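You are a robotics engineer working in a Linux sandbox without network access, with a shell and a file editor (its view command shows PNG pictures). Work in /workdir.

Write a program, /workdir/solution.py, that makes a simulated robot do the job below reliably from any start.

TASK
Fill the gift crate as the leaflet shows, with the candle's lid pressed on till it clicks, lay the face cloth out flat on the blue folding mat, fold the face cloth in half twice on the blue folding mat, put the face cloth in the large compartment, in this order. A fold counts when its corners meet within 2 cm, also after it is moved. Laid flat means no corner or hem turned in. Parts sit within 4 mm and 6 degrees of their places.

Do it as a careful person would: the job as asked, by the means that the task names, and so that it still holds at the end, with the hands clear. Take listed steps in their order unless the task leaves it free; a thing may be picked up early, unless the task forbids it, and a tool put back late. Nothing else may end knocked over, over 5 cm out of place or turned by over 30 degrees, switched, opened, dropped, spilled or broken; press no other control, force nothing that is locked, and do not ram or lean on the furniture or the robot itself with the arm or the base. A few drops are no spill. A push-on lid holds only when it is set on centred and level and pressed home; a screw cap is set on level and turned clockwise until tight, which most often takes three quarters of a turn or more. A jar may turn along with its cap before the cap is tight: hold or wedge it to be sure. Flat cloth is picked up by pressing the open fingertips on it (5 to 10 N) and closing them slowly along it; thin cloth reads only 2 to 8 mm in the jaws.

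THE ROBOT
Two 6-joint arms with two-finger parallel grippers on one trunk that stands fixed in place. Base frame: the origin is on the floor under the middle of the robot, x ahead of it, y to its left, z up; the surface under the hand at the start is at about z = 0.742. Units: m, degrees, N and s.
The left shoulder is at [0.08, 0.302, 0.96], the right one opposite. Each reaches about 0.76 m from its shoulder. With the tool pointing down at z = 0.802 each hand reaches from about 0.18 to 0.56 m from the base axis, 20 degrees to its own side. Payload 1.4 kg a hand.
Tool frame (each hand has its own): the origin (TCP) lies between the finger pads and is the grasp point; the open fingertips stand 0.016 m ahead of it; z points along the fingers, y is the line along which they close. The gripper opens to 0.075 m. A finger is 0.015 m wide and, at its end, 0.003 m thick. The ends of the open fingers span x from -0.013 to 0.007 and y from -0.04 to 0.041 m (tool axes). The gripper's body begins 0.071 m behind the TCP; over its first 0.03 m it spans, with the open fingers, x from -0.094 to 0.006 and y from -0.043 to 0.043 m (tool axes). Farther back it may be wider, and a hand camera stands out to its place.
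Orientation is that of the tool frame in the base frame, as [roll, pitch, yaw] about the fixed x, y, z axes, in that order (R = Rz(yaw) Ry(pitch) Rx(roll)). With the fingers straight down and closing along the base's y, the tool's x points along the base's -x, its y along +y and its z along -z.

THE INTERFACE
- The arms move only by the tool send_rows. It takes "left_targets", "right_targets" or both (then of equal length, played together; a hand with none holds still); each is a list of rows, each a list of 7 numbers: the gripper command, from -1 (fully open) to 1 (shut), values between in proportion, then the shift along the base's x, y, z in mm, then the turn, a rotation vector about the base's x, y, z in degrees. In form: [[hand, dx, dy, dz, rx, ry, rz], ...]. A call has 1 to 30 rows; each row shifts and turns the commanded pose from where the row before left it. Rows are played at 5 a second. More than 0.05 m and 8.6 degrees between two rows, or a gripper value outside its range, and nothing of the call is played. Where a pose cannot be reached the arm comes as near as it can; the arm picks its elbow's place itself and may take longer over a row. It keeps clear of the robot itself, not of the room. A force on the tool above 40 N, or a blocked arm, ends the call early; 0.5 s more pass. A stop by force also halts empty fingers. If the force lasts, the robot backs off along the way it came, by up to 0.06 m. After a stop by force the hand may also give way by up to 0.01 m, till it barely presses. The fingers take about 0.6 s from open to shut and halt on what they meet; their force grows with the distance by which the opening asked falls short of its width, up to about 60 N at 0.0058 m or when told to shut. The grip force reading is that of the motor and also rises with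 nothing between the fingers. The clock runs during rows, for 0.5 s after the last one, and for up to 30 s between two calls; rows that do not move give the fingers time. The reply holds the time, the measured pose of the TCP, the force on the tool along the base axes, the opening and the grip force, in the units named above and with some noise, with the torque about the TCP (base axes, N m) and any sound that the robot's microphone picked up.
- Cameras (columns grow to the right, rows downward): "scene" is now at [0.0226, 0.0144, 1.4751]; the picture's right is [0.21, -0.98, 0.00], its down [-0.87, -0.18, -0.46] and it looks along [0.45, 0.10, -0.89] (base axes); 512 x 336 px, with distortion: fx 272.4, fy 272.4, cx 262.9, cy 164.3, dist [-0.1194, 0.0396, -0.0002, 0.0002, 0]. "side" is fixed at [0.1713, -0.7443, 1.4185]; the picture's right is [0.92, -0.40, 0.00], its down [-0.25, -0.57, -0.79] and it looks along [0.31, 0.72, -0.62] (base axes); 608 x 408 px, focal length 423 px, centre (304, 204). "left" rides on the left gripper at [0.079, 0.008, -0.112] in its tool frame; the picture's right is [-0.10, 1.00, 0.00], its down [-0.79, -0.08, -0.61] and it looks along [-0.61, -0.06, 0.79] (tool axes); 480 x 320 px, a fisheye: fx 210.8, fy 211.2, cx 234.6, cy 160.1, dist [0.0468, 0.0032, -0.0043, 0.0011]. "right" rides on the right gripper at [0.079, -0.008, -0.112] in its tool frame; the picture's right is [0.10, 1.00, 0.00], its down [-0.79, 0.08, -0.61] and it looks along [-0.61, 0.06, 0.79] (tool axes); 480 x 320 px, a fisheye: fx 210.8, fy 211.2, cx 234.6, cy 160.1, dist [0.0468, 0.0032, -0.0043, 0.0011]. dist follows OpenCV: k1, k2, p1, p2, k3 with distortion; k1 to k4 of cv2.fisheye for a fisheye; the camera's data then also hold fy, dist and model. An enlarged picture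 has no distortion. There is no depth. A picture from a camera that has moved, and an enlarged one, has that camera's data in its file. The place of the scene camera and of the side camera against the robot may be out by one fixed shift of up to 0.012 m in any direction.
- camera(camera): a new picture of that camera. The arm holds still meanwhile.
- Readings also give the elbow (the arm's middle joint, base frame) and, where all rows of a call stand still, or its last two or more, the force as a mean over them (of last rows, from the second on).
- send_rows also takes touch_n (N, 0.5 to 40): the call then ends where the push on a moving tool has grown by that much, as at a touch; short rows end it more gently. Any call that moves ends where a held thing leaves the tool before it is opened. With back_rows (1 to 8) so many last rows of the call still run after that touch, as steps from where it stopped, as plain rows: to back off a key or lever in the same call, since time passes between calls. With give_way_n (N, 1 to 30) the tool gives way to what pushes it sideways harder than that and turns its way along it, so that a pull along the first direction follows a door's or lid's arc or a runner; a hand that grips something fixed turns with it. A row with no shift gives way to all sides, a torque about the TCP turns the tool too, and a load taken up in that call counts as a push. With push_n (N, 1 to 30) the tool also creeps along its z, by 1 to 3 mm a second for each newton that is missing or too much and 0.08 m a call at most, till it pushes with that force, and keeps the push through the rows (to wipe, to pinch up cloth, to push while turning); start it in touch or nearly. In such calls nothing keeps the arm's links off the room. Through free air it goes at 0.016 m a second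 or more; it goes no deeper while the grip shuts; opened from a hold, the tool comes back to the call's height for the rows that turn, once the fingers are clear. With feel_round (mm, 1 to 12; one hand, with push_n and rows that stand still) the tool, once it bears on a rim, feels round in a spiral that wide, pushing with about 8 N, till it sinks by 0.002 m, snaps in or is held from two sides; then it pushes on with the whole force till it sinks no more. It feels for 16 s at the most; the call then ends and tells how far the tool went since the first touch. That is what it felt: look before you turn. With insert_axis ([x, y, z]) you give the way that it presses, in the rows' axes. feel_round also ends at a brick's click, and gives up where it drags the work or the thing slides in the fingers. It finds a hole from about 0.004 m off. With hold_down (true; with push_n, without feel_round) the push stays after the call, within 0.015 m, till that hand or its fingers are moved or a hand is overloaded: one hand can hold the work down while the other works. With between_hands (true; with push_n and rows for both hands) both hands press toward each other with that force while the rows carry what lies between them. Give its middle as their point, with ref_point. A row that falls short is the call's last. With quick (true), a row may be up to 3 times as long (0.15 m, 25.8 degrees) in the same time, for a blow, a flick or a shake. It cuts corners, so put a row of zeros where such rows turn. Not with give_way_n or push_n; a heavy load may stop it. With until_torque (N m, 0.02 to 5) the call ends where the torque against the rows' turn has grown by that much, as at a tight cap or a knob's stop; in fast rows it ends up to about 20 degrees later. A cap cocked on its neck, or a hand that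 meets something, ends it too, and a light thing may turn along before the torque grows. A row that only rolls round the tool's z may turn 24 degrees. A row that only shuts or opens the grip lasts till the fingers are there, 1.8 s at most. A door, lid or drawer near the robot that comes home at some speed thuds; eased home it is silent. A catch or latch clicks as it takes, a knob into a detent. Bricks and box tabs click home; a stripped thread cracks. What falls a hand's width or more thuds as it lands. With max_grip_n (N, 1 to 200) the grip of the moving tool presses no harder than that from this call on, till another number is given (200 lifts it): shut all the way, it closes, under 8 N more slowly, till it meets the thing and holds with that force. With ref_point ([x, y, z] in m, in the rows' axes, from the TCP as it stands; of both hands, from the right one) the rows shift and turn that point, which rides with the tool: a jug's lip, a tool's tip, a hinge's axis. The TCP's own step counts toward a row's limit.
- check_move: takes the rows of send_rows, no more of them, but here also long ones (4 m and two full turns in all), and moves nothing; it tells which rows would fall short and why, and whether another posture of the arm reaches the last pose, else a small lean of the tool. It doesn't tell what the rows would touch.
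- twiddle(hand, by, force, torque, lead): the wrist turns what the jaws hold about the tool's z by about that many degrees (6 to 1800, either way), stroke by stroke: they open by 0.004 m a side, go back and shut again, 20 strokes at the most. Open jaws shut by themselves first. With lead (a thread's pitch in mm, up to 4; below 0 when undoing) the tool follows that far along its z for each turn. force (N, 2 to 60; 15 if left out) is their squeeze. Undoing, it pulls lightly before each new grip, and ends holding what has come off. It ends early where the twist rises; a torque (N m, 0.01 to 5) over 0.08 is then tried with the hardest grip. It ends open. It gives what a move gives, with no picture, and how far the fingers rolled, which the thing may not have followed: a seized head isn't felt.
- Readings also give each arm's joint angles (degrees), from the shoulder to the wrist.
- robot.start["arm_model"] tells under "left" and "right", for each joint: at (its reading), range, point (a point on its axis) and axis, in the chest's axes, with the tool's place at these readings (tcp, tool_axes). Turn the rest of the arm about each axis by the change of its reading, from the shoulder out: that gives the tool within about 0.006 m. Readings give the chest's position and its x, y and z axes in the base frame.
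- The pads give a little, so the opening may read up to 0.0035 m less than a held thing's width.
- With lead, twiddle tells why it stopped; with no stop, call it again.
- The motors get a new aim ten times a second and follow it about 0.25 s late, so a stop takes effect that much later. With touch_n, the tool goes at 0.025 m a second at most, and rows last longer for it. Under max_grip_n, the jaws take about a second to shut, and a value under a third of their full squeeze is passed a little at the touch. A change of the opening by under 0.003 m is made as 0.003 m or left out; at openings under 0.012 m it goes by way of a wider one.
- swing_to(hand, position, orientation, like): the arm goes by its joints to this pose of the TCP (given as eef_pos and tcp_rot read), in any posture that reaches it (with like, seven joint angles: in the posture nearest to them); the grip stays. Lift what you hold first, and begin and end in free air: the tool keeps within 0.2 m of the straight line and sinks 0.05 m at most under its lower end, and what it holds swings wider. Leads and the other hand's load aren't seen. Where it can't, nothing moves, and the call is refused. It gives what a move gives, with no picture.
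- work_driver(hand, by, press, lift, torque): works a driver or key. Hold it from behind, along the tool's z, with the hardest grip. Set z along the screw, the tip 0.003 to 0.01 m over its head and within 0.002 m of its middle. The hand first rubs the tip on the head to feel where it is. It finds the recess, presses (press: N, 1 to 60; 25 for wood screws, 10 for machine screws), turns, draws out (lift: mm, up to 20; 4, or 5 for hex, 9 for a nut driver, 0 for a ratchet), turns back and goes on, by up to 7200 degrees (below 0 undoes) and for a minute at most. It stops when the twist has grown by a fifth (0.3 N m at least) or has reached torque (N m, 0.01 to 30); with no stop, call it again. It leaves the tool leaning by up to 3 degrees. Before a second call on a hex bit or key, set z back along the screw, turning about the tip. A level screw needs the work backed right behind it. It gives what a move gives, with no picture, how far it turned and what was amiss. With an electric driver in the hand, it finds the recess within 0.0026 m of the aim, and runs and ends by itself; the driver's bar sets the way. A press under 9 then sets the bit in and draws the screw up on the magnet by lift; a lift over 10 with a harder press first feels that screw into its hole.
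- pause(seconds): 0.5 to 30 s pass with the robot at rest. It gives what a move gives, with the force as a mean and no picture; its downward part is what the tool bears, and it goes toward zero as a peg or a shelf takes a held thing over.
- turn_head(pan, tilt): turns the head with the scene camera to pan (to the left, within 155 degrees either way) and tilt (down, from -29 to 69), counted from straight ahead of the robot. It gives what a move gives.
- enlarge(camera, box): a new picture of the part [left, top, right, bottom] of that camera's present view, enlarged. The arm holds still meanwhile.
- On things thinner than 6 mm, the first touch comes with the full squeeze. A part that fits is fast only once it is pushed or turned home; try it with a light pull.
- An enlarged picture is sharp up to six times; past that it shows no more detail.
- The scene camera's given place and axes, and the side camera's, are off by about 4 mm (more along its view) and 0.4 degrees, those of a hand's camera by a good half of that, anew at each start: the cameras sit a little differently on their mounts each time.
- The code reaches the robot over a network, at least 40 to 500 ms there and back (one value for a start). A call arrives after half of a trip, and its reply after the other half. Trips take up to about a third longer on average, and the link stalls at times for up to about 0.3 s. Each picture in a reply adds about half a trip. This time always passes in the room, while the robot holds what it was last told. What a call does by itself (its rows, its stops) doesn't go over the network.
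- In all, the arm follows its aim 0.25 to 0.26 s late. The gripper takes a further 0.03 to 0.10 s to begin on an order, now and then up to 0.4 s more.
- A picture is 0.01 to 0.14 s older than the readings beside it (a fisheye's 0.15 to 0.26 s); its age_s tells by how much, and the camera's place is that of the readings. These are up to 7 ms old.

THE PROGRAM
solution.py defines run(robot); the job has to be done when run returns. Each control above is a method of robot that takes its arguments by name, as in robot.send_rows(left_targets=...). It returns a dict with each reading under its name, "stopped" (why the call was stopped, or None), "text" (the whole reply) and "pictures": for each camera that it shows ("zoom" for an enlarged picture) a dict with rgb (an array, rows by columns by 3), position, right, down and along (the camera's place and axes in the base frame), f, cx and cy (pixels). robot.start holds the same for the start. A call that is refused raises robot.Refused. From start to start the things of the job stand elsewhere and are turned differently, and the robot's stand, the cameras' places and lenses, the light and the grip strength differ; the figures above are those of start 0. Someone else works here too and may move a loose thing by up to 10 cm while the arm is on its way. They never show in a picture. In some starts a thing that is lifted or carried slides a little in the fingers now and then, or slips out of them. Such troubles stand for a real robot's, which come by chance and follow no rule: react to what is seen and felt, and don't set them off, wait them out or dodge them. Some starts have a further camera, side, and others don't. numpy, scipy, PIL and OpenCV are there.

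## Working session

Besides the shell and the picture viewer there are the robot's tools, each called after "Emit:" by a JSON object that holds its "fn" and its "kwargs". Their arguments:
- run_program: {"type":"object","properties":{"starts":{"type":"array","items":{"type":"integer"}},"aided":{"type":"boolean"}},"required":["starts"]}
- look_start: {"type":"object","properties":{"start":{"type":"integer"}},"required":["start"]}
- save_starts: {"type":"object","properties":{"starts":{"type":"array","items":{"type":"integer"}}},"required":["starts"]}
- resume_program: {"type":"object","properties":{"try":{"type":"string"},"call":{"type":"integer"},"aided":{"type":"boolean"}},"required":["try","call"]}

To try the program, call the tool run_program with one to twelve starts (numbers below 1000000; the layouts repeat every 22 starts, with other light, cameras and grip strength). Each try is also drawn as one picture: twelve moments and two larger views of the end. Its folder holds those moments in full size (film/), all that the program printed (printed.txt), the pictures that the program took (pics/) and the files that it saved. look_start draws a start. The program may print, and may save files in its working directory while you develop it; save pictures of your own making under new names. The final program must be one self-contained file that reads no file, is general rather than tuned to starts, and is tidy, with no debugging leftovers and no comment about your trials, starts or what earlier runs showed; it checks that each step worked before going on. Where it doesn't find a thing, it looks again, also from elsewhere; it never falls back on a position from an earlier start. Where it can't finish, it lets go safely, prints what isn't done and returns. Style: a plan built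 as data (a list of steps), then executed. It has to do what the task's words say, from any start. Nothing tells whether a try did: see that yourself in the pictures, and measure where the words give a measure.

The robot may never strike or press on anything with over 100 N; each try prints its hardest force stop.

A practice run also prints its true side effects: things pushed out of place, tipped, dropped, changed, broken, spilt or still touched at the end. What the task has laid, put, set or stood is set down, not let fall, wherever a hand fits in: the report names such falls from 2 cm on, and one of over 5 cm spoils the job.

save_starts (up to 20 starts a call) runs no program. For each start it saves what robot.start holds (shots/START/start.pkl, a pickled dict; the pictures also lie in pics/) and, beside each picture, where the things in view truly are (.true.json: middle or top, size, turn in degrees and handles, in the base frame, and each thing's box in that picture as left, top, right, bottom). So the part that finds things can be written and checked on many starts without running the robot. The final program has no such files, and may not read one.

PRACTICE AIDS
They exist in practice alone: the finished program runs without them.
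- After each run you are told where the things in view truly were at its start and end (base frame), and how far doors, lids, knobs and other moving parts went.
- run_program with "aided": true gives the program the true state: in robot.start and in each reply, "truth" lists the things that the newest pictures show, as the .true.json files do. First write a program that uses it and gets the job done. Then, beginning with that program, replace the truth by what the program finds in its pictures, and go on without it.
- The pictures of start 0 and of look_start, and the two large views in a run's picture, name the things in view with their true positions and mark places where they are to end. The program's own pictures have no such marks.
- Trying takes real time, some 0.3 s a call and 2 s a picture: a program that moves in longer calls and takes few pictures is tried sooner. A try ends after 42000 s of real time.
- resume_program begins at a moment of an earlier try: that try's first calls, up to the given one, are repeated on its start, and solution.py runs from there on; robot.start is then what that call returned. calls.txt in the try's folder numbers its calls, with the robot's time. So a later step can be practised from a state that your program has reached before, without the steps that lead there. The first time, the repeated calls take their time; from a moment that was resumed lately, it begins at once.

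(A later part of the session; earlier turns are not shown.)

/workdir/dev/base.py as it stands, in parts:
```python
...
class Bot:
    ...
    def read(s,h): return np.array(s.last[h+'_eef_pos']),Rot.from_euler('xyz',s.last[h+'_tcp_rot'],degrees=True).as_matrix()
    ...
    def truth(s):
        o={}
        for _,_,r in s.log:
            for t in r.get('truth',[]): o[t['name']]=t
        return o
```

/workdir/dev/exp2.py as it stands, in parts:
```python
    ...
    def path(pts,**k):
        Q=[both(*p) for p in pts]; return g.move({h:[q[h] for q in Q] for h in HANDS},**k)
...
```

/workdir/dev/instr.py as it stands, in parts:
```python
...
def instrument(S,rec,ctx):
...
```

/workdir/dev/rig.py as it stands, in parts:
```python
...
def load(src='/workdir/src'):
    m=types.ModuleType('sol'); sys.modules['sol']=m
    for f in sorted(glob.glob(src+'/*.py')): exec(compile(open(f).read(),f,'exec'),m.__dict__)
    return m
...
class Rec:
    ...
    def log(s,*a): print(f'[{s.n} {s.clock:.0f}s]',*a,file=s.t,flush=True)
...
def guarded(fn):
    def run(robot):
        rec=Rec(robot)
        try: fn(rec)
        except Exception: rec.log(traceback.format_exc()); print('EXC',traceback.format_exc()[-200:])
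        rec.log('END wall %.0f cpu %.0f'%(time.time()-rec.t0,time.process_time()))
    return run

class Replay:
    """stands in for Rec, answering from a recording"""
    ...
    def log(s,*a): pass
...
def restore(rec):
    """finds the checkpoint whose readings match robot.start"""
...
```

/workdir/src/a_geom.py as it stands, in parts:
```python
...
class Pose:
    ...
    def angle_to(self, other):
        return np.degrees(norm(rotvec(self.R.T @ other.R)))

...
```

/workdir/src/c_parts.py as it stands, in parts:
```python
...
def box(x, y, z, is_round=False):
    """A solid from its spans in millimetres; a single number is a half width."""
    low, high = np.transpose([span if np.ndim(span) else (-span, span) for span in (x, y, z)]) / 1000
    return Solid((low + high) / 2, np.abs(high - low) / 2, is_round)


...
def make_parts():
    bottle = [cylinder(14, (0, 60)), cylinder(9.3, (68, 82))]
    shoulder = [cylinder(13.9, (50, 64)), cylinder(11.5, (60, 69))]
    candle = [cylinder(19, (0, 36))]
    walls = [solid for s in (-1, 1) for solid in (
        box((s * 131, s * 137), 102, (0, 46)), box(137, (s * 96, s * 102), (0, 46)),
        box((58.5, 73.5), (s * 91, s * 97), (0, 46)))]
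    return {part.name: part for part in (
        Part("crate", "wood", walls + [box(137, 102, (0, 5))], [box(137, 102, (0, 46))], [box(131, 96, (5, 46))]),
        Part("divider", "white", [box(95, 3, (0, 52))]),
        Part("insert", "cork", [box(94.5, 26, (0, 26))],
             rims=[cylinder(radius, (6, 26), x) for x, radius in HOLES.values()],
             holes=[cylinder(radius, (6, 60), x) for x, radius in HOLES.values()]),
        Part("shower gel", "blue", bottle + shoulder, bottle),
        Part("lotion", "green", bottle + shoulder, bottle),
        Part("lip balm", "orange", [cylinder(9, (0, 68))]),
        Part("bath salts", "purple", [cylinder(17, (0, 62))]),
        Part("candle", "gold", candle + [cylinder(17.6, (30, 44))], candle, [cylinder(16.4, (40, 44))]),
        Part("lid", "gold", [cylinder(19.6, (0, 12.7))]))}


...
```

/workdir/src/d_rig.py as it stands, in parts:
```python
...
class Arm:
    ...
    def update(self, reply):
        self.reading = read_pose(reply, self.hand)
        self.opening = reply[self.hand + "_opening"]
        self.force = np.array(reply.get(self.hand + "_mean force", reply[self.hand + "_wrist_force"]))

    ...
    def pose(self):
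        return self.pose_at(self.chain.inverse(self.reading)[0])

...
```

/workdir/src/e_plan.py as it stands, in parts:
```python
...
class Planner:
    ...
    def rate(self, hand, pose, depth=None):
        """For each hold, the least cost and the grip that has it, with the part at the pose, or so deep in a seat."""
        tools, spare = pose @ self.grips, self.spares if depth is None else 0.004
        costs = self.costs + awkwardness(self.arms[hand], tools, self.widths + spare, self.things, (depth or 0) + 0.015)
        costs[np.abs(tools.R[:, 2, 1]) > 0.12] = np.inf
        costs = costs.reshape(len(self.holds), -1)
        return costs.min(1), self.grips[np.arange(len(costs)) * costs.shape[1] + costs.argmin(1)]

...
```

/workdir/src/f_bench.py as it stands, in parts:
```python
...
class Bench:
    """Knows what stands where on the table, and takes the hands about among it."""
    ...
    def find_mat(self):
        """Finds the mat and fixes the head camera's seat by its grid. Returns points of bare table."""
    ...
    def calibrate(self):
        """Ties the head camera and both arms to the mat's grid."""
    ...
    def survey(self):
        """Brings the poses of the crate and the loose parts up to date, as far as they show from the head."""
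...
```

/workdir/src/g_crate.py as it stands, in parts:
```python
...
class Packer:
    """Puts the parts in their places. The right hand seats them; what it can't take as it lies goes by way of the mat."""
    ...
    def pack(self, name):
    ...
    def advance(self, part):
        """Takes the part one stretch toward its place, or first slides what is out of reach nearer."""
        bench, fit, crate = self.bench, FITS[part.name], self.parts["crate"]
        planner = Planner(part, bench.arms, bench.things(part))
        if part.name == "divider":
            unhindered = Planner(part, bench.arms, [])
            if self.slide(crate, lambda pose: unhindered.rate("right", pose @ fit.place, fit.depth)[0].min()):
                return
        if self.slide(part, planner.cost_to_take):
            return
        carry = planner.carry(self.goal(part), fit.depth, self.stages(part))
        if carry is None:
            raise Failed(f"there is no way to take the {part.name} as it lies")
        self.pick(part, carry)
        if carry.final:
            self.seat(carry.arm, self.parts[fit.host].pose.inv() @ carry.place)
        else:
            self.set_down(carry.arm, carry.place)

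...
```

```bash
cd /workdir; python3 - <<'E'
p='/workdir/src/g_crate.py'; s=open(p).read()
s=s.replace('''lambda pose: unhindered.rate("right", pose @ fit.place, fit.depth)[0].min()):''','''lambda pose: unhindered.rate("right", pose @ fit.place, fit.depth)[0].min()
                          + pose.angle_to(crate.pose) / 3):''')
open(p,'w').write(s)
p='/workdir/src/c_parts.py'; s=open(p).read()
s=s.replace("box((58.5, 73.5), (s * 91, s * 97), (0, 46)))]","box((58.5, 62.5), (s * 91, s * 97), (0, 46)), box((69.5, 73.5), (s * 91, s * 97), (0, 46)))]")
open(p,'w').write(s)
E
(timeout 550 python3 dev/mock.py -14 2>&1 | grep -v 'HIT.*\] 1$' | cut -c1-150 > /tmp/m1.txt &
python3 - <<'E'
import sys; sys.path.insert(0,'/workdir/dev')
from rig import *
S=load(); globals().update({k:v for k,v in S.__dict__.items() if not k.startswith('__')})
for s in(2,4,6,7,12,15,18,20):
    rec=Replay('/workdir/runs/006_start%d'%s); b=Bench(rec); b.find_mat(); L=b.fixtures['leaflet'].pose
    print(s,b.mat.p,round(b.mat.yaw,2),rec.truth['blue folding mat']['top'],L.p-b.mat.p,round(L.yaw,1),b.fixtures['heap'].pose.p-rec.truth['face cloth']['centre'])
    t=time.time(); b.survey(); print('   ',time.time()-t,[p.pose is not None for p in b.parts.values()], b.parts['lid'].pose.p, rec.truth['candle lid']['centre'])
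E
wait); cat /tmp/m1.txt
```

```text
2 [0.4717 0.0531 0.742 ] -0.28 [0.48, 0.065, 0.742] [ 0.2673  0.0319 -0.002 ] 5.2 [-0.0014 -0.0363 -0.021 ]
    2.3961610794067383 [True, True, True, True, True, True, True, True, True] [0.4946 0.4659 0.7402] [0.501, 0.478, 0.746]
4 [0.4209 0.1142 0.742 ] -0.16 [0.43, 0.115, 0.742] [ 0.2771 -0.0152 -0.002 ] 7.3 [-0.0021 -0.0194 -0.023 ]
    2.2261300086975098 [True, True, True, True, True, True, True, True, True] [0.644  0.3859 0.7401] [0.652, 0.387, 0.746]
6 [0.476  0.0668 0.742 ] 0.31 [0.48, 0.065, 0.742] [ 0.287  -0.0188 -0.002 ] 4.9 [-0.0027 -0.0198 -0.023 ]
    2.6123263835906982 [True, True, True, True, True, True, True, True, True] [0.6966 0.2868 0.7401] [0.702, 0.284, 0.746]
7 [ 0.479  -0.0399  0.742 ] -0.17 [0.48, -0.035, 0.742] [ 0.3    -0.0281 -0.002 ] 1.5 [ 0.0047 -0.0237 -0.022 ]
    2.3670220375061035 [True, True, True, True, True, True, True, True, True] [0.5255 0.1931 0.7403] [0.526, 0.198, 0.746]
12 [ 0.4264 -0.0386  0.742 ] -0.13 [0.43, -0.035, 0.742] [ 0.2886 -0.0104 -0.002 ] 7.0 [ 0.0047 -0.0223 -0.021 ]
    2.72235369682312 [True, True, True, True, True, True, True, True, True] [0.5821 0.1753 0.7401] [0.585, 0.179, 0.746]
15 [0.4226 0.0727 0.742 ] 0.19 [0.43, 0.065, 0.742] [ 0.3244 -0.0667 -0.002 ] 0.3 [ 0.0026 -0.0094 -0.022 ]
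    2.567866086959839 [True, True, True, True, True, True, True, True, True] [0.583  0.348  0.7401] [0.591, 0.34, 0.746]
18 [0.4239 0.0732 0.742 ] -0.01 [0.43, 0.065, 0.742] [ 0.2881 -0.0662 -0.002 ] 8.3 [-0.0017 -0.0129 -0.022 ]
    2.3430283069610596 [True, True, True, True, True, True, True, True, True] [0.6017 0.4402 0.7401] [0.608, 0.432, 0.746]
20 [0.4204 0.1172 0.742 ] -0.13 [0.43, 0.115, 0.742] [ 0.2676  0.0298 -0.002 ] -8.9 [-0.0058 -0.0206 -0.022 ]
    2.419694423675537 [True, True, True, True, True, True, True, True, True] [0.5973 0.4177 0.7401] [0.606, 0.416, 0.746]
0 clock 200 cpu 8.1
1 clock 246 cpu 9.5
2 [17 20]  SLIDE insert right [-35.8   2.3  20. ] [ 0.64  0.08 -0.77] [-37.  -47.2   0. ] to [ 0.732 -0.266  0.74 ] 0
2 clock 261 cpu 10.1
3 clock 225 cpu 8.4
4 clock 249 cpu 9.1
5 clock 210 cpu 7.6
6 [17 21]  SLIDE insert right [21.   0.1 20. ] [ 0.7   0.09 -0.71] [-18.4 -23.7   0. ] to [ 0.747 -0.229  0.74 ] -162
6 clock 261 cpu 9.3
7 [17 20]  SLIDE insert right [30.6  4.1 20. ] [ 0.8  -0.19 -0.57] [-70.1 -97.4   0. ] to [ 0.669 -0.531  0.74 ] -96
7 clock 258 cpu 9.4
8 clock 241 cpu 9.0
9 clock 234 cpu 7.9
10 [17 19]  SLIDE insert right [67.2  4.1 20. ] [ 0.7  -0.11 -0.71] [-28.8 116.5   0. ] to [ 0.758 -0.289  0.74 ] 175
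10 clock 242 cpu 8.2
11 clock 227 cpu 8.7
12 clock 240 cpu 8.5
13 [1 2]  SLIDE crate right [-124.     0.5   30. ] [ 0.17 -0.04 -0.98] [-35.5  -6.    0. ] to [ 0.494 -0.382  0.74 ] 2
13 [23 27]  SLIDE insert right [65.2  2.2 20. ] [ 0.68 -0.19 -0.71] [-104.3  -59.4    0. ] to [ 0.677 -0.511  0.74 ] -155
13 [185 237]  SLIDE lid right [ 5.8  2.8 11. ] [ 0.78  0.26 -0.57] [-63.9 -21.6   0. ] to [ 0.655 -0.099  0.74 ] -7
13 clock 267 cpu 9.1
14 clock 229 cpu 8.3
15 [64 75] HIT left leaflet [0.0166] [0.03] -0.002573322607745108
15 clock 227 cpu 8.5
16 [17 20]  SLIDE insert right [-40.7  -6.1  20. ] [ 0.78 -0.26 -0.57] [-107.2  -53.9    0. ] to [ 0.64  -0.544  0.74 ] 47
16 clock 247 cpu 8.3
17 clock 226 cpu 7.9
18 clock 239 cpu 9.0
19 [164 208]  SLIDE lid left [-5.1 -6.6 11. ] [ 0.9  -0.09 -0.42] [-89.6   8.5   0. ] to [0.693 0.24  0.74 ] 122
19 clock 251 cpu 9.4
20 clock 242 cpu 9.8
21 [17 19]  SLIDE insert right [-37.3   4.4  20. ] [ 0.7  -0.06 -0.71] [ -55.3 -106.5    0. ] to [ 0.728 -0.479  0.74 ] -19
21 clock 231 cpu 9.2
```

```bash
cd /workdir; cat > dev/job.py <<'E'
from instr import *
S=load(); globals().update({k:v for k,v in S.__dict__.items() if not k.startswith('__')})
START=int(os.getcwd().split('start')[-1]) if 'start' in os.getcwd() else 0
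class Quit(BaseException): pass
def save_state(rec,b,extra=None):
    r=b.rig.robot; b.rig.robot=None
    pickle.dump((b,extra,rec.truth,rec.n),open('state_%d.pkl'%rec.n,'wb')); b.rig.robot=r; rec.log('CHECKPOINT',rec.n)
def begin(rec,seconds=1e9,troubles=99):
    ctx={}; w=instrument(S,rec,ctx); t0=rec.clock; n=[0]
    def pr(*a):
        rec.log('PRINT',*a); n[0]+=1
        if n[0]>troubles: raise Quit
    S.print=pr
    def guard(*a,**k):
        if rec.clock-t0>seconds: raise Quit
    w(S.Rig,'call',pre=guard)
    if rec.start['clock']>1:
        b,extra=restore(rec); del b.robot; b.rig.robot=rec
    else: b=S.Bench(rec)
    ctx['bench']=b; rec.wrap=w; return b
def trial(fn):
    def f(rec):
        try: fn(rec)
        except Quit: rec.log('QUIT')
    return guarded(f)
ORDER=('divider','insert','lip balm','lotion','shower gel','candle','bath salts','lid')
E
cat > dev/x.py <<'E'
from job import *
@trial
def run(rec):
    b=begin(rec,330,3)
    if START%2:
        for n in HOLES: FITS[n].slant=0
    b.calibrate(); k=Packer(b)
    rec.log(rec.check_move(right_targets=[[0,0,0,1,0,0,0]])['text'],b.arms['right'].command.p)
    for n in ORDER:
        if n in('divider','lip balm'): b.survey()
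        k.pack(n); save_state(rec,b)
E
```

```text
(no output)
```

Emit:
{"fn": "run_program", "kwargs": {"starts": [22,23,24,25,26,29,32,35,38,41,43,27], "aided": true}}

```text
start 22: the program ran to its end; ended at 140 s after 131 calls; force stops 1, the hardest at 40 N; side effects: none; picture: runs/012_start22/film.png
truly, at the start (base frame, m): crate divider middle [0.47, -0.42, 0.771], turned -6.0 degrees; cork insert middle [0.565, -0.241, 0.753], turned -93.0 degrees; shower gel bottle middle [0.505, 0.464, 0.781], turned 76.0 degrees; lotion bottle middle [0.594, 0.139, 0.781], turned 96.0 degrees; lip balm stick middle [0.532, 0.416, 0.774], turned -127.0 degrees; bath salts jar middle [0.447, 0.369, 0.771], turned -123.0 degrees; travel candle middle [0.525, 0.34, 0.762], turned -117.0 degrees; candle lid middle [0.573, 0.076, 0.746], turned -23.0 degrees; face cloth middle [0.268, 0.43, 0.761], its own corners [[0.309, 0.496, 0.746], [0.219, 0.451, 0.743], [0.213, 0.299, 0.743], [0.375, 0.462, 0.745]], 34% lying open; blue folding mat top [0.38, 0.065, 0.742], turned -90.0 degrees; large compartment top [0.345, -0.23, 0.745], turned -90.0 degrees; gift crate middle [0.38, -0.23, 0.763], turned -90.0 degrees
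truly, at the end (base frame, m): crate divider middle [0.444, -0.234, 0.792], turned 89.0 degrees; cork insert middle [0.481, -0.23, 0.77], turned -90.0 degrees; shower gel bottle middle [0.505, 0.464, 0.781], turned 76.0 degrees; lotion bottle middle [0.594, 0.139, 0.781], turned 96.0 degrees; lip balm stick middle [0.532, 0.416, 0.774], turned -127.0 degrees; bath salts jar middle [0.447, 0.369, 0.771], turned -123.0 degrees; travel candle middle [0.525, 0.34, 0.762], turned -117.0 degrees; candle lid middle [0.573, 0.076, 0.746], turned -23.0 degrees; face cloth middle [0.268, 0.43, 0.761], its own corners [[0.309, 0.496, 0.746], [0.219, 0.451, 0.743], [0.213, 0.299, 0.743], [0.375, 0.462, 0.745]], 34% lying open; blue folding mat top [0.38, 0.065, 0.742], turned -90.0 degrees; large compartment top [0.344, -0.229, 0.745], turned -90.0 degrees; divider holder middle [0.47, -0.42, 0.748], turned -6.0 degrees; gift crate middle [0.379, -0.229, 0.763], turned -90.0 degrees

start 23: the program ran to its end; ended at 290 s after 194 calls; force stops 0; side effects: bath lotion is still touched; picture: runs/012_start23/film.png
truly, at the start (base frame, m): crate divider middle [0.518, -0.563, 0.771], turned -19.0 degrees; cork insert middle [0.735, -0.475, 0.753], turned -21.0 degrees; shower gel bottle middle [0.674, 0.194, 0.781], turned 164.0 degrees; lotion bottle middle [0.609, 0.199, 0.781], turned 159.0 degrees; lip balm stick middle [0.59, 0.278, 0.774], turned 96.0 degrees; bath salts jar middle [0.764, 0.165, 0.771], turned 20.0 degrees; travel candle middle [0.686, -0.052, 0.762], turned -70.0 degrees; candle lid middle [0.553, 0.367, 0.746], turned -74.0 degrees; face cloth middle [0.386, 0.28, 0.762], its own corners [[0.428, 0.344, 0.748],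 [0.336, 0.302, 0.743], [0.338, 0.146, 0.743], [0.487, 0.314, 0.745]], 33% lying open; blue folding mat top [0.48, -0.085, 0.742], turned -90.0 degrees; large compartment top [0.445, -0.38, 0.745], turned -90.0 degrees; gift crate middle [0.48, -0.38, 0.763], turned -90.0 degrees
truly, at the end (base frame, m): crate divider middle [0.545, -0.381, 0.772], turned -90.0 degrees; cork insert middle [0.585, -0.38, 0.759], turned -90.0 degrees; shower gel bottle middle [0.674, 0.194, 0.781], turned 164.0 degrees; lotion bottle middle [0.589, -0.342, 0.813], turned 89.0 degrees; lip balm stick middle [0.586, -0.372, 0.792], turned 7.0 degrees; bath salts jar middle [0.764, 0.165, 0.771], turned 20.0 degrees; travel candle middle [0.686, -0.052, 0.762], turned -70.0 degrees; candle lid middle [0.553, 0.367, 0.746], turned -74.0 degrees; face cloth middle [0.386, 0.28, 0.762], its own corners [[0.428, 0.344, 0.748], [0.336, 0.302, 0.743], [0.338, 0.146, 0.743], [0.487, 0.314, 0.745]], 33% lying open; blue folding mat top [0.48, -0.085, 0.742], turned -90.0 degrees; large compartment top [0.445, -0.38, 0.745], turned -90.0 degrees; gift crate middle [0.48, -0.38, 0.763], turned -90.0 degrees; divider holder middle [0.518, -0.564, 0.748], turned -20.0 degrees; leaflet middle [0.848, -0.106, 0.873], turned -86.0 degrees

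start 24: the program ran to its end; ended at 110 s after 98 calls; force stops 0; side effects: none; picture: runs/012_start24/film.png
truly, at the start (base frame, m): crate divider middle [0.449, -0.425, 0.771], turned 16.0 degrees; cork insert middle [0.763, -0.239, 0.753], turned -32.0 degrees; shower gel bottle middle [0.683, 0.18, 0.781], turned -94.0 degrees; lotion bottle middle [0.539, 0.352, 0.781], turned -173.0 degrees; lip balm stick middle [0.556, 0.415, 0.774], turned 67.0 degrees; bath salts jar middle [0.701, 0.359, 0.771], turned -90.0 degrees; travel candle middle [0.635, 0.474, 0.762], turned -21.0 degrees; candle lid middle [0.501, 0.478, 0.746], turned -23.0 degrees; face cloth middle [0.382, 0.375, 0.761], its own corners [[0.411, 0.445, 0.748], [0.327, 0.389, 0.743], [0.354, 0.234, 0.745], [0.475, 0.428, 0.744]], 33% lying open; blue folding mat top [0.48, 0.065, 0.742], turned -90.0 degrees; large compartment top [0.445, -0.23, 0.745], turned -90.0 degrees; gift crate middle [0.48, -0.23, 0.763], turned -90.0 degrees
truly, at the end (base frame, m): crate divider middle [0.527, -0.222, 0.77], turned 95.0 degrees; cork insert middle [0.709, -0.376, 0.753], turned -33.0 degrees; shower gel bottle middle [0.683, 0.18, 0.781], turned -94.0 degrees; lotion bottle middle [0.539, 0.352, 0.781], turned -173.0 degrees; lip balm stick middle [0.556, 0.415, 0.774], turned 67.0 degrees; bath salts jar middle [0.701, 0.359, 0.771], turned -90.0 degrees; travel candle middle [0.635, 0.474, 0.762], turned -21.0 degrees; candle lid middle [0.501, 0.478, 0.746], turned -23.0 degrees; face cloth middle [0.382, 0.375, 0.761], its own corners [[0.411, 0.445, 0.748], [0.327, 0.389, 0.743], [0.354, 0.234, 0.745], [0.475, 0.428, 0.744]], 33% lying open; blue folding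 mat top [0.48, 0.065, 0.742], turned -90.0 degrees; large compartment top [0.445, -0.23, 0.745], turned -90.0 degrees; gift crate middle [0.48, -0.23, 0.763], turned -90.0 degrees; divider holder middle [0.449, -0.426, 0.748], turned 16.0 degrees
EXC ^^^^^^^^^^^^^^^^^^^^^^^
  File "/workdir/src/g_crate.py", line 142, in measure_load
    raise Failed(f"the {part.name} has slipped out of the jaws")
sol.Failed: the insert has slipped out of the jaws

start 25: the program ran to its end; ended at 322 s after 235 calls; force stops 0; side effects: none; picture: runs/012_start25/film.png
truly, at the start (base frame, m): crate divider middle [0.36, -0.335, 0.771], turned 7.0 degrees; cork insert middle [0.632, -0.236, 0.753], turned -86.0 degrees; shower gel bottle middle [0.53, 0.546, 0.781], turned -115.0 degrees; lotion bottle middle [0.652, 0.186, 0.781], turned -167.0 degrees; lip balm stick middle [0.662, 0.047, 0.774], turned 157.0 degrees; bath salts jar middle [0.465, 0.551, 0.771], turned 179.0 degrees; travel candle middle [0.49, 0.371, 0.762], turned -37.0 degrees; candle lid middle [0.644, 0.48, 0.746], turned -135.0 degrees; face cloth middle [0.331, 0.354, 0.763], its own corners [[0.355, 0.427, 0.743], [0.283, 0.362, 0.743], [0.308, 0.214, 0.745], [0.428, 0.409, 0.745]], 33% lying open; blue folding mat top [0.43, 0.115, 0.742], turned -90.0 degrees; large compartment top [0.395, -0.18, 0.745], turned -90.0 degrees; divider holder middle [0.36, -0.335, 0.748], turned 7.0 degrees; gift crate middle [0.43, -0.18, 0.763], turned -90.0 degrees
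truly, at the end (base frame, m): crate divider middle [0.495, -0.179, 0.772], turned 90.0 degrees; cork insert middle [0.533, -0.18, 0.759], turned -91.0 degrees; shower gel bottle middle [0.53, 0.546, 0.781], turned -115.0 degrees; lotion bottle middle [0.652, 0.186, 0.781], turned -167.0 degrees; lip balm stick middle [0.537, -0.17, 0.789], turned 109.0 degrees; bath salts jar middle [0.465, 0.551, 0.771], turned 179.0 degrees; travel candle middle [0.49, 0.371, 0.762], turned -37.0 degrees; candle lid middle [0.644, 0.48, 0.746], turned -135.0 degrees; face cloth middle [0.331, 0.354, 0.763], its own corners [[0.355, 0.427, 0.743], [0.283, 0.362, 0.743], [0.308, 0.214, 0.745], [0.428, 0.409, 0.745]], 33% lying open; blue folding mat top [0.43, 0.115, 0.742], turned -90.0 degrees; large compartment top [0.395, -0.18, 0.745], turned -90.0 degrees; gift crate middle [0.43, -0.18, 0.763], turned -90.0 degrees; divider holder middle [0.36, -0.337, 0.748], turned 7.0 degrees; leaflet middle [0.806, -0.029, 0.873], turned -86.0 degrees

start 26: the program ran to its end; ended at 298 s after 252 calls; force stops 0; side effects: none; picture: runs/012_start26/film.png
truly, at the start (base frame, m): crate divider middle [0.415, -0.34, 0.771], turned 13.0 degrees; cork insert middle [0.642, -0.291, 0.753], turned 92.0 degrees; shower gel bottle middle [0.642, 0.187, 0.781], turned -109.0 degrees; lotion bottle middle [0.687, 0.447, 0.781], turned 56.0 degrees; lip balm stick middle [0.506, 0.582, 0.774], turned 130.0 degrees; bath salts jar middle [0.635, 0.273, 0.771], turned 27.0 degrees; travel candle middle [0.491, 0.372, 0.762], turned 54.0 degrees; candle lid middle [0.652, 0.387, 0.746], turned 9.0 degrees; face cloth middle [0.321, 0.353, 0.763], its own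 corners [[0.355, 0.423, 0.743], [0.277, 0.366, 0.743], [0.286, 0.217, 0.745], [0.427, 0.383, 0.745]], 32% lying open; blue folding mat top [0.43, 0.115, 0.742], turned -90.0 degrees; large compartment top [0.395, -0.18, 0.745], turned -90.0 degrees; gift crate middle [0.43, -0.18, 0.763], turned -90.0 degrees; divider holder middle [0.415, -0.34, 0.748], turned 13.0 degrees
truly, at the end (base frame, m): crate divider middle [0.533, -0.181, 0.749], turned 90.0 degrees; cork insert middle [0.531, -0.179, 0.765], turned -90.0 degrees; shower gel bottle middle [0.642, 0.187, 0.781], turned -109.0 degrees; lotion bottle middle [0.687, 0.447, 0.781], turned 56.0 degrees; lip balm stick middle [0.506, 0.582, 0.774], turned 130.0 degrees; bath salts jar middle [0.635, 0.273, 0.771], turned 27.0 degrees; travel candle middle [0.491, 0.372, 0.762], turned 54.0 degrees; candle lid middle [0.652, 0.387, 0.746], turned 9.0 degrees; face cloth middle [0.321, 0.353, 0.763], its own corners [[0.355, 0.423, 0.743], [0.277, 0.366, 0.743], [0.286, 0.217, 0.745], [0.427, 0.383, 0.745]], 32% lying open; blue folding mat top [0.43, 0.115, 0.742], turned -90.0 degrees; large compartment top [0.396, -0.18, 0.745], turned -90.0 degrees; gift crate middle [0.431, -0.181, 0.763], turned -90.0 degrees; divider holder middle [0.415, -0.343, 0.748], turned 13.0 degrees; leaflet middle [0.798, 0.109, 0.873], turned -83.0 degrees
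EXC  31, in g
    r=f(self,*a,**k)
  File "/workdir/src/g_crate.py", line 46, in pack
    raise trouble or Failed(f"the {name} does not sit in its place")
sol.Failed: the insert does not sit in its place

start 29: the program ran to its end; ended at 264 s after 194 calls; force stops 0; side effects: none; picture: runs/012_start29/film.png
truly, at the start (base frame, m): crate divider middle [0.467, -0.516, 0.771], turned 16.0 degrees; cork insert middle [0.721, -0.439, 0.753], turned -53.0 degrees; shower gel bottle middle [0.657, 0.296, 0.781], turned 41.0 degrees; lotion bottle middle [0.585, 0.409, 0.781], turned 53.0 degrees; lip balm stick middle [0.567, 0.256, 0.774], turned -76.0 degrees; bath salts jar middle [0.603, 0.209, 0.771], turned 86.0 degrees; travel candle middle [0.696, 0.026, 0.762], turned -3.0 degrees; candle lid middle [0.526, 0.198, 0.746], turned 0.0 degrees; face cloth middle [0.367, 0.273, 0.762], its own corners [[0.399, 0.346, 0.743], [0.318, 0.29, 0.743], [0.327, 0.138, 0.743], [0.47, 0.311, 0.744]], 33% lying open; blue folding mat top [0.48, -0.035, 0.742], turned -90.0 degrees; large compartment top [0.445, -0.33, 0.745], turned -90.0 degrees; gift crate middle [0.48, -0.33, 0.763], turned -90.0 degrees
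truly, at the end (base frame, m): crate divider middle [0.549, -0.329, 0.771], turned -112.0 degrees; cork insert middle [0.583, -0.333, 0.783], turned -90.0 degrees; shower gel bottle middle [0.657, 0.296, 0.781], turned 41.0 degrees; lotion bottle middle [0.585, 0.409, 0.781], turned 53.0 degrees; lip balm stick middle [0.567, 0.256, 0.774], turned -76.0 degrees; bath salts jar middle [0.603, 0.209, 0.771], turned 86.0 degrees; travel candle middle [0.696, 0.026, 0.762], turned -3.0 degrees; candle lid middle [0.526, 0.198, 0.746], turned 0.0 degrees; face cloth middle [0.367, 0.273, 0.762], its own corners [[0.399, 0.346, 0.743], [0.318, 0.29, 0.743], [0.327, 0.138, 0.743], [0.47, 0.311, 0.744]], 33% lying open; blue folding mat top [0.48, -0.035, 0.742], turned -90.0 degrees; large compartment top [0.447, -0.335, 0.745], turned -91.0 degrees; divider holder middle [0.469, -0.519, 0.748], turned 16.0 degrees; gift crate middle [0.482, -0.336, 0.763], turned -91.0 degrees

start 32: the program ran to its end; ended at 289 s after 218 calls; force stops 0; side effects: bath balm is still touched; picture: runs/012_start32/film.png
truly, at the start (base frame, m): crate divider middle [0.47, -0.513, 0.771], turned -11.0 degrees; cork insert middle [0.757, -0.342, 0.753], turned -124.0 degrees; shower gel bottle middle [0.688, 0.084, 0.781], turned -81.0 degrees; lotion bottle middle [0.603, 0.291, 0.781], turned 101.0 degrees; lip balm stick middle [0.694, -0.013, 0.774], turned 128.0 degrees; bath salts jar middle [0.577, 0.389, 0.771], turned 108.0 degrees; travel candle middle [0.544, 0.177, 0.762], turned -53.0 degrees; candle lid middle [0.662, 0.281, 0.746], turned 7.0 degrees; face cloth middle [0.364, 0.276, 0.763], its own corners [[0.399, 0.346, 0.743],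 [0.321, 0.289, 0.743], [0.329, 0.142, 0.743], [0.469, 0.309, 0.745]], 32% lying open; blue folding mat top [0.48, -0.035, 0.742], turned -90.0 degrees; large compartment top [0.445, -0.33, 0.745], turned -90.0 degrees; gift crate middle [0.48, -0.33, 0.763], turned -90.0 degrees
truly, at the end (base frame, m): crate divider middle [0.51, -0.339, 0.77], turned -92.0 degrees; cork insert middle [0.584, -0.331, 0.759], turned -90.0 degrees; shower gel bottle middle [0.688, 0.084, 0.781], turned -81.0 degrees; lotion bottle middle [0.603, 0.291, 0.781], turned 101.0 degrees; lip balm stick middle [0.587, -0.322, 0.806], turned 109.0 degrees; bath salts jar middle [0.577, 0.389, 0.771], turned 108.0 degrees; travel candle middle [0.544, 0.177, 0.762], turned -53.0 degrees; candle lid middle [0.662, 0.281, 0.746], turned 7.0 degrees; face cloth middle [0.364, 0.276, 0.763], its own corners [[0.399, 0.346, 0.743], [0.321, 0.289, 0.743], [0.329, 0.142, 0.743], [0.469, 0.309, 0.745]], 32% lying open; blue folding mat top [0.48, -0.035, 0.742], turned -90.0 degrees; large compartment top [0.448, -0.333, 0.745], turned -89.0 degrees; gift crate middle [0.483, -0.332, 0.763], turned -89.0 degrees; divider holder middle [0.47, -0.515, 0.748], turned -11.0 degrees; leaflet middle [0.835, 0.047, 0.873], turned -86.0 degrees

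start 35: the program ran to its end; ended at 150 s after 111 calls; force stops 0; side effects: bath divider is still touched; picture: runs/012_start35/film.png
truly, at the start (base frame, m): crate divider middle [0.524, -0.565, 0.771], turned -5.0 degrees; cork insert middle [0.786, -0.465, 0.753], turned -167.0 degrees; shower gel bottle middle [0.522, 0.387, 0.781], turned -131.0 degrees; lotion bottle middle [0.713, 0.278, 0.781], turned 52.0 degrees; lip balm stick middle [0.703, 0.21, 0.774], turned 68.0 degrees; bath salts jar middle [0.656, 0.131, 0.771], turned -142.0 degrees; travel candle middle [0.592, 0.277, 0.762], turned -68.0 degrees; candle lid middle [0.719, -0.077, 0.746], turned -7.0 degrees; face cloth middle [0.48, 0.156, 0.761], its own corners [[0.507, 0.229, 0.747], [0.427, 0.169, 0.743], [0.452, 0.016, 0.745], [0.577, 0.206, 0.747]], 34% lying open; blue folding mat top [0.53, -0.085, 0.742], turned -90.0 degrees; large compartment top [0.495, -0.38, 0.745], turned -90.0 degrees; gift crate middle [0.53, -0.38, 0.763], turned -90.0 degrees
truly, at the end (base frame, m): crate divider middle [0.576, -0.382, 0.844], turned -89.0 degrees; cork insert middle [0.786, -0.465, 0.753], turned -167.0 degrees; shower gel bottle middle [0.522, 0.387, 0.781], turned -131.0 degrees; lotion bottle middle [0.713, 0.278, 0.781], turned 52.0 degrees; lip balm stick middle [0.703, 0.21, 0.774], turned 68.0 degrees; bath salts jar middle [0.656, 0.131, 0.771], turned -142.0 degrees; travel candle middle [0.592, 0.277, 0.762], turned -68.0 degrees; candle lid middle [0.719, -0.077, 0.746], turned -7.0 degrees; face cloth middle [0.48, 0.156, 0.761], its own corners [[0.507, 0.229, 0.747], [0.427, 0.169, 0.743], [0.452, 0.016, 0.745], [0.577, 0.206, 0.747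]], 34% lying open; blue folding mat top [0.53, -0.085, 0.742], turned -90.0 degrees; large compartment top [0.463, -0.383, 0.745], turned -89.0 degrees; gift crate middle [0.498, -0.383, 0.763], turned -89.0 degrees; divider holder middle [0.524, -0.565, 0.748], turned -4.0 degrees; yellow ribbon spool middle [0.436, 0.845, 0.77], turned -90.0 degrees

start 38: the program ran to its end; ended at 331 s after 184 calls; force stops 0; side effects: bath lotion is still touched; picture: runs/012_start38/film.png
truly, at the start (base frame, m): crate divider middle [0.441, -0.536, 0.771], turned 16.0 degrees; cork insert middle [0.72, -0.48, 0.753], turned 91.0 degrees; shower gel bottle middle [0.628, 0.219, 0.781], turned 54.0 degrees; lotion bottle middle [0.685, 0.044, 0.781], turned 51.0 degrees; lip balm stick middle [0.568, 0.139, 0.774], turned 83.0 degrees; bath salts jar middle [0.55, 0.219, 0.771], turned 166.0 degrees; travel candle middle [0.668, 0.104, 0.762], turned -144.0 degrees; candle lid middle [0.722, 0.223, 0.746], turned 1.0 degrees; face cloth middle [0.352, 0.164, 0.761], its own corners [[0.389, 0.231, 0.747], [0.3, 0.182, 0.743], [0.311, 0.024, 0.744], [0.451, 0.208, 0.744]], 33% lying open; blue folding mat top [0.48, -0.085, 0.742], turned -90.0 degrees; large compartment top [0.445, -0.38, 0.745], turned -90.0 degrees; gift crate middle [0.48, -0.38, 0.763], turned -90.0 degrees
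truly, at the end (base frame, m): crate divider middle [0.545, -0.381, 0.772], turned -90.0 degrees; cork insert middle [0.581, -0.379, 0.759], turned -90.0 degrees; shower gel bottle middle [0.628, 0.219, 0.781], turned 54.0 degrees; lotion bottle middle [0.369, -0.068, 0.785], turned 62.0 degrees; lip balm stick middle [0.581, -0.37, 0.792], turned 33.0 degrees; bath salts jar middle [0.55, 0.219, 0.771], turned 166.0 degrees; travel candle middle [0.668, 0.104, 0.762], turned -144.0 degrees; candle lid middle [0.722, 0.223, 0.746], turned 1.0 degrees; face cloth middle [0.352, 0.164, 0.761], its own corners [[0.389, 0.231, 0.747], [0.3, 0.182, 0.743], [0.311, 0.024, 0.744], [0.451, 0.208, 0.744]], 33% lying open; blue folding mat top [0.48, -0.085, 0.742], turned -90.0 degrees; large compartment top [0.445, -0.38, 0.745], turned -90.0 degrees; gift crate middle [0.48, -0.38, 0.763], turned -90.0 degrees; yellow ribbon spool middle [0.386, 0.845, 0.77], turned -90.0 degrees; purple ribbon spool middle [0.438, 0.845, 0.77], turned -90.0 degrees; leaflet middle [0.82, -0.093, 0.873], turned -89.0 degrees

start 41: the program ran to its end; ended at 277 s after 191 calls; force stops 0; side effects: bath balm is still touched; picture: runs/012_start41/film.png
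truly, at the start (base frame, m): crate divider middle [0.456, -0.486, 0.771], turned -16.0 degrees; cork insert middle [0.679, -0.195, 0.753], turned 92.0 degrees; shower gel bottle middle [0.435, 0.373, 0.781], turned 166.0 degrees; lotion bottle middle [0.525, 0.217, 0.781], turned -53.0 degrees; lip balm stick middle [0.693, 0.071, 0.774], turned 62.0 degrees; bath salts jar middle [0.588, 0.201, 0.771], turned 71.0 degrees; travel candle middle [0.684, 0.227, 0.762], turned 90.0 degrees; candle lid middle [0.783, 0.232, 0.746], turned 122.0 degrees; face cloth middle [0.372, 0.24, 0.761], its own corners [[0.408, 0.311, 0.743], [0.322, 0.257, 0.743], [0.328, 0.104, 0.745], [0.475, 0.279, 0.745]], 34% lying open; blue folding mat top [0.48, -0.035, 0.742], turned -90.0 degrees; large compartment top [0.445, -0.33, 0.745], turned -90.0 degrees; gift crate middle [0.48, -0.33, 0.763], turned -90.0 degrees
truly, at the end (base frame, m): crate divider middle [0.543, -0.334, 0.792], turned -93.0 degrees; cork insert middle [0.585, -0.332, 0.759], turned -90.0 degrees; shower gel bottle middle [0.435, 0.373, 0.781], turned 166.0 degrees; lotion bottle middle [0.525, 0.217, 0.781], turned -53.0 degrees; lip balm stick middle [0.588, -0.322, 0.806], turned 34.0 degrees; bath salts jar middle [0.588, 0.201, 0.771], turned 71.0 degrees; travel candle middle [0.684, 0.227, 0.762], turned 90.0 degrees; candle lid middle [0.783, 0.232, 0.746], turned 122.0 degrees; face cloth middle [0.372, 0.24, 0.761], its own corners [[0.408, 0.311, 0.743], [0.322, 0.257, 0.743], [0.328, 0.104, 0.745], [0.475, 0.279, 0.745]], 34% lying open; blue folding mat top [0.48, -0.035, 0.742], turned -90.0 degrees; large compartment top [0.445, -0.33, 0.745], turned -90.0 degrees; gift crate middle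 [0.48, -0.33, 0.763], turned -90.0 degrees; divider holder middle [0.456, -0.486, 0.748], turned -16.0 degrees; leaflet middle [0.85, -0.071, 0.873], turned -90.0 degrees

start 43: the program ran to its end; ended at 331 s after 214 calls; force stops 0; side effects: bath insert is still touched; picture: runs/012_start43/film.png
truly, at the start (base frame, m): crate divider middle [0.474, -0.491, 0.771], turned -22.0 degrees; cork insert middle [0.755, -0.397, 0.753], turned -78.0 degrees; shower gel bottle middle [0.549, 0.341, 0.781], turned 152.0 degrees; lotion bottle middle [0.511, 0.183, 0.781], turned 102.0 degrees; lip balm stick middle [0.535, 0.277, 0.774], turned 120.0 degrees; bath salts jar middle [0.662, -0.02, 0.772], turned 156.0 degrees; travel candle middle [0.612, 0.417, 0.762], turned -137.0 degrees; candle lid middle [0.625, 0.207, 0.746], turned -61.0 degrees; face cloth middle [0.368, 0.223, 0.762], its own corners [[0.378, 0.301, 0.748], [0.313, 0.224, 0.743], [0.368, 0.081, 0.745], [0.445, 0.296, 0.744]], 33% lying open; blue folding mat top [0.48, -0.035, 0.742], turned -90.0 degrees; large compartment top [0.445, -0.33, 0.745], turned -90.0 degrees; gift crate middle [0.48, -0.33, 0.763], turned -90.0 degrees
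truly, at the end (base frame, m): crate divider middle [0.551, -0.329, 0.772], turned -89.0 degrees; cork insert middle [0.728, -0.417, 0.753], turned -89.0 degrees; shower gel bottle middle [0.549, 0.341, 0.781], turned 152.0 degrees; lotion bottle middle [0.511, 0.183, 0.781], turned 102.0 degrees; lip balm stick middle [0.535, 0.277, 0.774], turned 120.0 degrees; bath salts jar middle [0.662, -0.02, 0.772], turned 156.0 degrees; travel candle middle [0.612, 0.417, 0.762], turned -137.0 degrees; candle lid middle [0.625, 0.207, 0.746], turned -61.0 degrees; face cloth middle [0.368, 0.223, 0.762], its own corners [[0.378, 0.301, 0.748], [0.313, 0.224, 0.743], [0.368, 0.081, 0.745], [0.445, 0.296, 0.744]], 33% lying open; blue folding mat top [0.48, -0.035, 0.742], turned -90.0 degrees; large compartment top [0.451, -0.331, 0.745], turned -89.0 degrees; gift crate middle [0.486, -0.33, 0.763], turned -89.0 degrees; divider holder middle [0.473, -0.493, 0.748], turned -22.0 degrees; leaflet middle [0.809, -0.044, 0.873], turned -89.0 degrees

start 27: the program ran to its end; ended at 330 s after 213 calls; force stops 0; side effects: none; picture: runs/012_start27/film.png
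truly, at the start (base frame, m): crate divider middle [0.431, -0.557, 0.771], turned 18.0 degrees; cork insert middle [0.651, -0.485, 0.753], turned 31.0 degrees; shower gel bottle middle [0.52, 0.181, 0.781], turned -59.0 degrees; lotion bottle middle [0.526, 0.246, 0.781], turned 22.0 degrees; lip balm stick middle [0.532, 0.124, 0.774], turned 76.0 degrees; bath salts jar middle [0.586, 0.14, 0.771], turned -144.0 degrees; travel candle middle [0.46, 0.131, 0.762], turned -120.0 degrees; candle lid middle [0.451, 0.233, 0.746], turned -2.0 degrees; face cloth middle [0.263, 0.195, 0.761], its own corners [[0.291, 0.268, 0.747], [0.21, 0.211, 0.743], [0.222, 0.062, 0.745], [0.36, 0.241, 0.745]], 33% lying open; blue folding mat top [0.38, -0.085, 0.742], turned -90.0 degrees; large compartment top [0.345, -0.38, 0.745], turned -90.0 degrees; gift crate middle [0.38, -0.38, 0.763], turned -90.0 degrees
truly, at the end (base frame, m): crate divider middle [0.446, -0.379, 0.772], turned -90.0 degrees; cork insert middle [0.485, -0.382, 0.759], turned -90.0 degrees; shower gel bottle middle [0.52, 0.181, 0.781], turned -59.0 degrees; lotion bottle middle [0.486, -0.343, 0.799], turned -17.0 degrees; lip balm stick middle [0.486, -0.374, 0.792], turned 24.0 degrees; bath salts jar middle [0.586, 0.14, 0.771], turned -144.0 degrees; travel candle middle [0.46, 0.131, 0.762], turned -120.0 degrees; candle lid middle [0.451, 0.233, 0.746], turned -2.0 degrees; face cloth middle [0.263, 0.195, 0.761], its own corners [[0.291, 0.268, 0.747], [0.21, 0.211, 0.743], [0.222, 0.062, 0.745], [0.36, 0.241, 0.745]], 33% lying open; blue folding mat top [0.38, -0.085, 0.742], turned -90.0 degrees; large compartment top [0.345, -0.38, 0.745], turned -90.0 degrees; gift crate middle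 [0.38, -0.38, 0.763], turned -90.0 degrees; divider holder middle [0.433, -0.561, 0.748], turned 18.0 degrees; leaflet middle [0.732, -0.106, 0.873], turned -89.0 degrees
```

```bash
cd /workdir; for d in runs/012_*; do echo $d; grep -E 'HOME|PRINT|QUIT|Error|END|FEEL' $d/log.txt | cut -c1-90; done
```

```text
runs/012_start22
[26 28s] PRINT divider: the divider is no longer where it was
[54 57s] HOME divider [-1.7 -3.3  2.3] {'centre': [0.448, -0.234, 0.793], 'yaw': 91.0, 'ti
[75 80s] PRINT insert: the insert is not seen in its place
[104 112s] PRINT insert: the insert is not to be seen
[131 140s] PRINT insert: the insert is not to be seen
[131 140s] QUIT
[131 140s] END wall 469 cpu 10
runs/012_start23
[24 22s] PRINT divider: there is no way to take the divider as it lies
[51 50s] HOME divider [ 0.2 -0.5  2.1] {'centre': [0.545, -0.381, 0.772], 'yaw': -90.0, 't
[83 94s] HOME insert [ 0.8 -0.2  0.8] {'centre': [0.582, -0.381, 0.759], 'yaw': -90.0, 'ti
[115 136s] HOME lip balm [ 0.  -1.2  1.9] {'centre': [0.583, -0.373, 0.792], 'yaw': 6.0, '
[140 170s]  FEEL [ 0.5857 -0.3424  0.8537]
[142 188s] PRINT lotion: the lotion did not go in
[166 221s]  FEEL [ 0.5852 -0.3412  0.8537]
[168 239s] PRINT lotion: the lotion did not go in
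[192 272s]  FEEL [ 0.5865 -0.3413  0.8528]
[194 290s] PRINT lotion: the lotion did not go in
[194 290s] QUIT
[194 290s] END wall 993 cpu 14
runs/012_start24
[64 64s] HOME divider [-0.  -3.   1.4] {'centre': [0.549, -0.221, 0.793], 'yaw': 90.0, 'ti
[66 71s] PRINT insert: the insert is no longer where it was
[94 105s] PRINT insert: a hand was stopped on its way: stopped in row 5 (right hand): the 
[98 110s] END wall 357 cpu 9
runs/012_start25
[44 47s] HOME divider [-0.2  1.7  2.3] {'centre': [0.495, -0.179, 0.772], 'yaw': 90.0, 'ti
[76 86s] HOME insert [-0.3  1.   0.8] {'centre': [0.533, -0.18, 0.759], 'yaw': -90.0, 'til
[90 106s] PRINT lip balm: the insert is no longer where it was
[113 137s]  FEEL [ 0.534  -0.1622  0.8318]
[115 155s] PRINT lip balm: the lip balm did not go in
[139 187s]  FEEL [ 0.5345 -0.1612  0.8338]
[141 205s] PRINT lip balm: the lip balm did not go in
[165 237s]  FEEL [ 0.5312 -0.1621  0.8285]
[235 322s] PRINT lip balm: the insert is no longer where it was
[235 322s] QUIT
[235 322s] END wall 1180 cpu 15
runs/012_start26
[84 98s] HOME divider [0.2 0.6 0.7] {'centre': [0.494, -0.178, 0.812], 'yaw': 90.0, 'tilt'
[103 132s] PRINT insert: a hand was stopped on its way: stopped in row 5 (right hand): the
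[252 298s] END wall 1110 cpu 13
runs/012_start27
[41 51s]  FEEL [ 0.4299 -0.3785  0.8362]
[43 70s] PRINT divider: the divider did not go in
[74 115s] HOME divider [ 0.5 -0.5  1.4] {'centre': [0.445, -0.379, 0.772], 'yaw': -90.0, '
[106 167s] HOME insert [ 0.4 -2.3  0.7] {'centre': [0.479, -0.381, 0.759], 'yaw': -90.0, '
[126 196s] HOME lip balm [ 0.5 -1.1 -1.2] {'centre': [0.486, -0.374, 0.792], 'yaw': 24.0, 
[151 233s]  FEEL [ 0.4726 -0.3378  0.8501]
[153 251s] PRINT lotion: the lotion did not go in
[213 330s] QUIT
[213 330s] END wall 1230 cpu 15
runs/012_start29
[64 80s] HOME divider [1.3 3.4 0.9] {'centre': [0.542, -0.325, 0.793], 'yaw': -89.0, 'tilt
[105 142s]  FEEL [ 0.5831 -0.3178  0.814 ]
[107 150s] PRINT insert: the insert did not go in
[138 195s] PRINT insert: the insert is not seen in its place
[167 232s] PRINT insert: the insert is not to be seen
[194 264s] PRINT insert: the insert is not to be seen
[194 264s] QUIT
[194 264s] END wall 872 cpu 12
runs/012_start32
[84 85s] HOME divider [-0.3 -0.3  1.1] {'centre': [0.546, -0.337, 0.793], 'yaw': -90.0, 't
[125 141s] HOME insert [-0.7 -1.2  0. ] {'centre': [0.584, -0.331, 0.759], 'yaw': -89.0, '
[139 159s] PRINT lip balm: the insert is no longer where it was
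[166 192s]  FEEL [ 0.577  -0.3119  0.8332]
[168 210s] PRINT lip balm: the lip balm did not go in
[189 237s] PRINT lip balm: the insert is no longer where it was
[216 271s]  FEEL [ 0.5825 -0.3129  0.837 ]
[218 289s] PRINT lip balm: the lip balm did not go in
[218 289s] QUIT
[218 289s] END wall 1057 cpu 15
runs/012_start35
[42 51s] PRINT divider: the crate is no longer where it was
[59 78s] PRINT divider: a hand was stopped on its way: stopped in row 4 (right hand): the 
[75 98s] PRINT divider: a hand was stopped on its way: stopped in row 4 (right hand): the 
[111 149s] PRINT divider: the divider has shifted too far in the jaws
[111 149s] QUIT
[111 149s] END wall 517 cpu 9
runs/012_start38
[44 67s] HOME divider [-0.6  0.5  0.5] {'centre': [0.545, -0.381, 0.772], 'yaw': -90.0, 't
[89 150s] HOME insert [0.2 1.  0.9] {'centre': [0.583, -0.38, 0.759], 'yaw': -90.0, 'tilt'
[113 190s] HOME lip balm [-1.2 -0.6  2.6] {'centre': [0.586, -0.371, 0.792], 'yaw': 32.0, 
[121 206s] PRINT lotion: the insert is no longer where it was
[147 251s]  FEEL [ 0.5819 -0.3318  0.8546]
[149 257s] PRINT lotion: the lotion did not go in
[177 304s]  FEEL [ 0.5891 -0.3318  0.853 ]
[179 323s] PRINT lotion: the lotion did not go in
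[184 331s] QUIT
[184 331s] END wall 1125 cpu 13
runs/012_start41
[44 52s] HOME divider [-0.3 -4.5  2.4] {'centre': [0.546, -0.333, 0.792], 'yaw': -90.0, 't
[76 100s] HOME insert [ 0.2  0.1 -0.4] {'centre': [0.581, -0.331, 0.759], 'yaw': -90.0, 't
[88 119s] PRINT lip balm: the insert is no longer where it was
[111 152s]  FEEL [ 0.5715 -0.3199  0.8345]
[113 169s] PRINT lip balm: the lip balm did not go in
[156 223s] PRINT lip balm: the insert is no longer where it was
[189 259s]  FEEL [ 0.581  -0.3207  0.8347]
[191 277s] PRINT lip balm: the lip balm did not go in
[191 277s] QUIT
[191 277s] END wall 1056 cpu 13
runs/012_start43
[41 61s]  FEEL [ 0.5565 -0.3239  0.8361]
[43 74s] PRINT divider: the divider did not go in
[171 254s]  FEEL [ 0.5656 -0.3274  0.8295]
[177 266s] HOME divider [-0.4  1.9  0.1] {'centre': [0.551, -0.329, 0.772], 'yaw': -89.0, 
[214 331s] QUIT
[214 331s] END wall 1163 cpu 14
```

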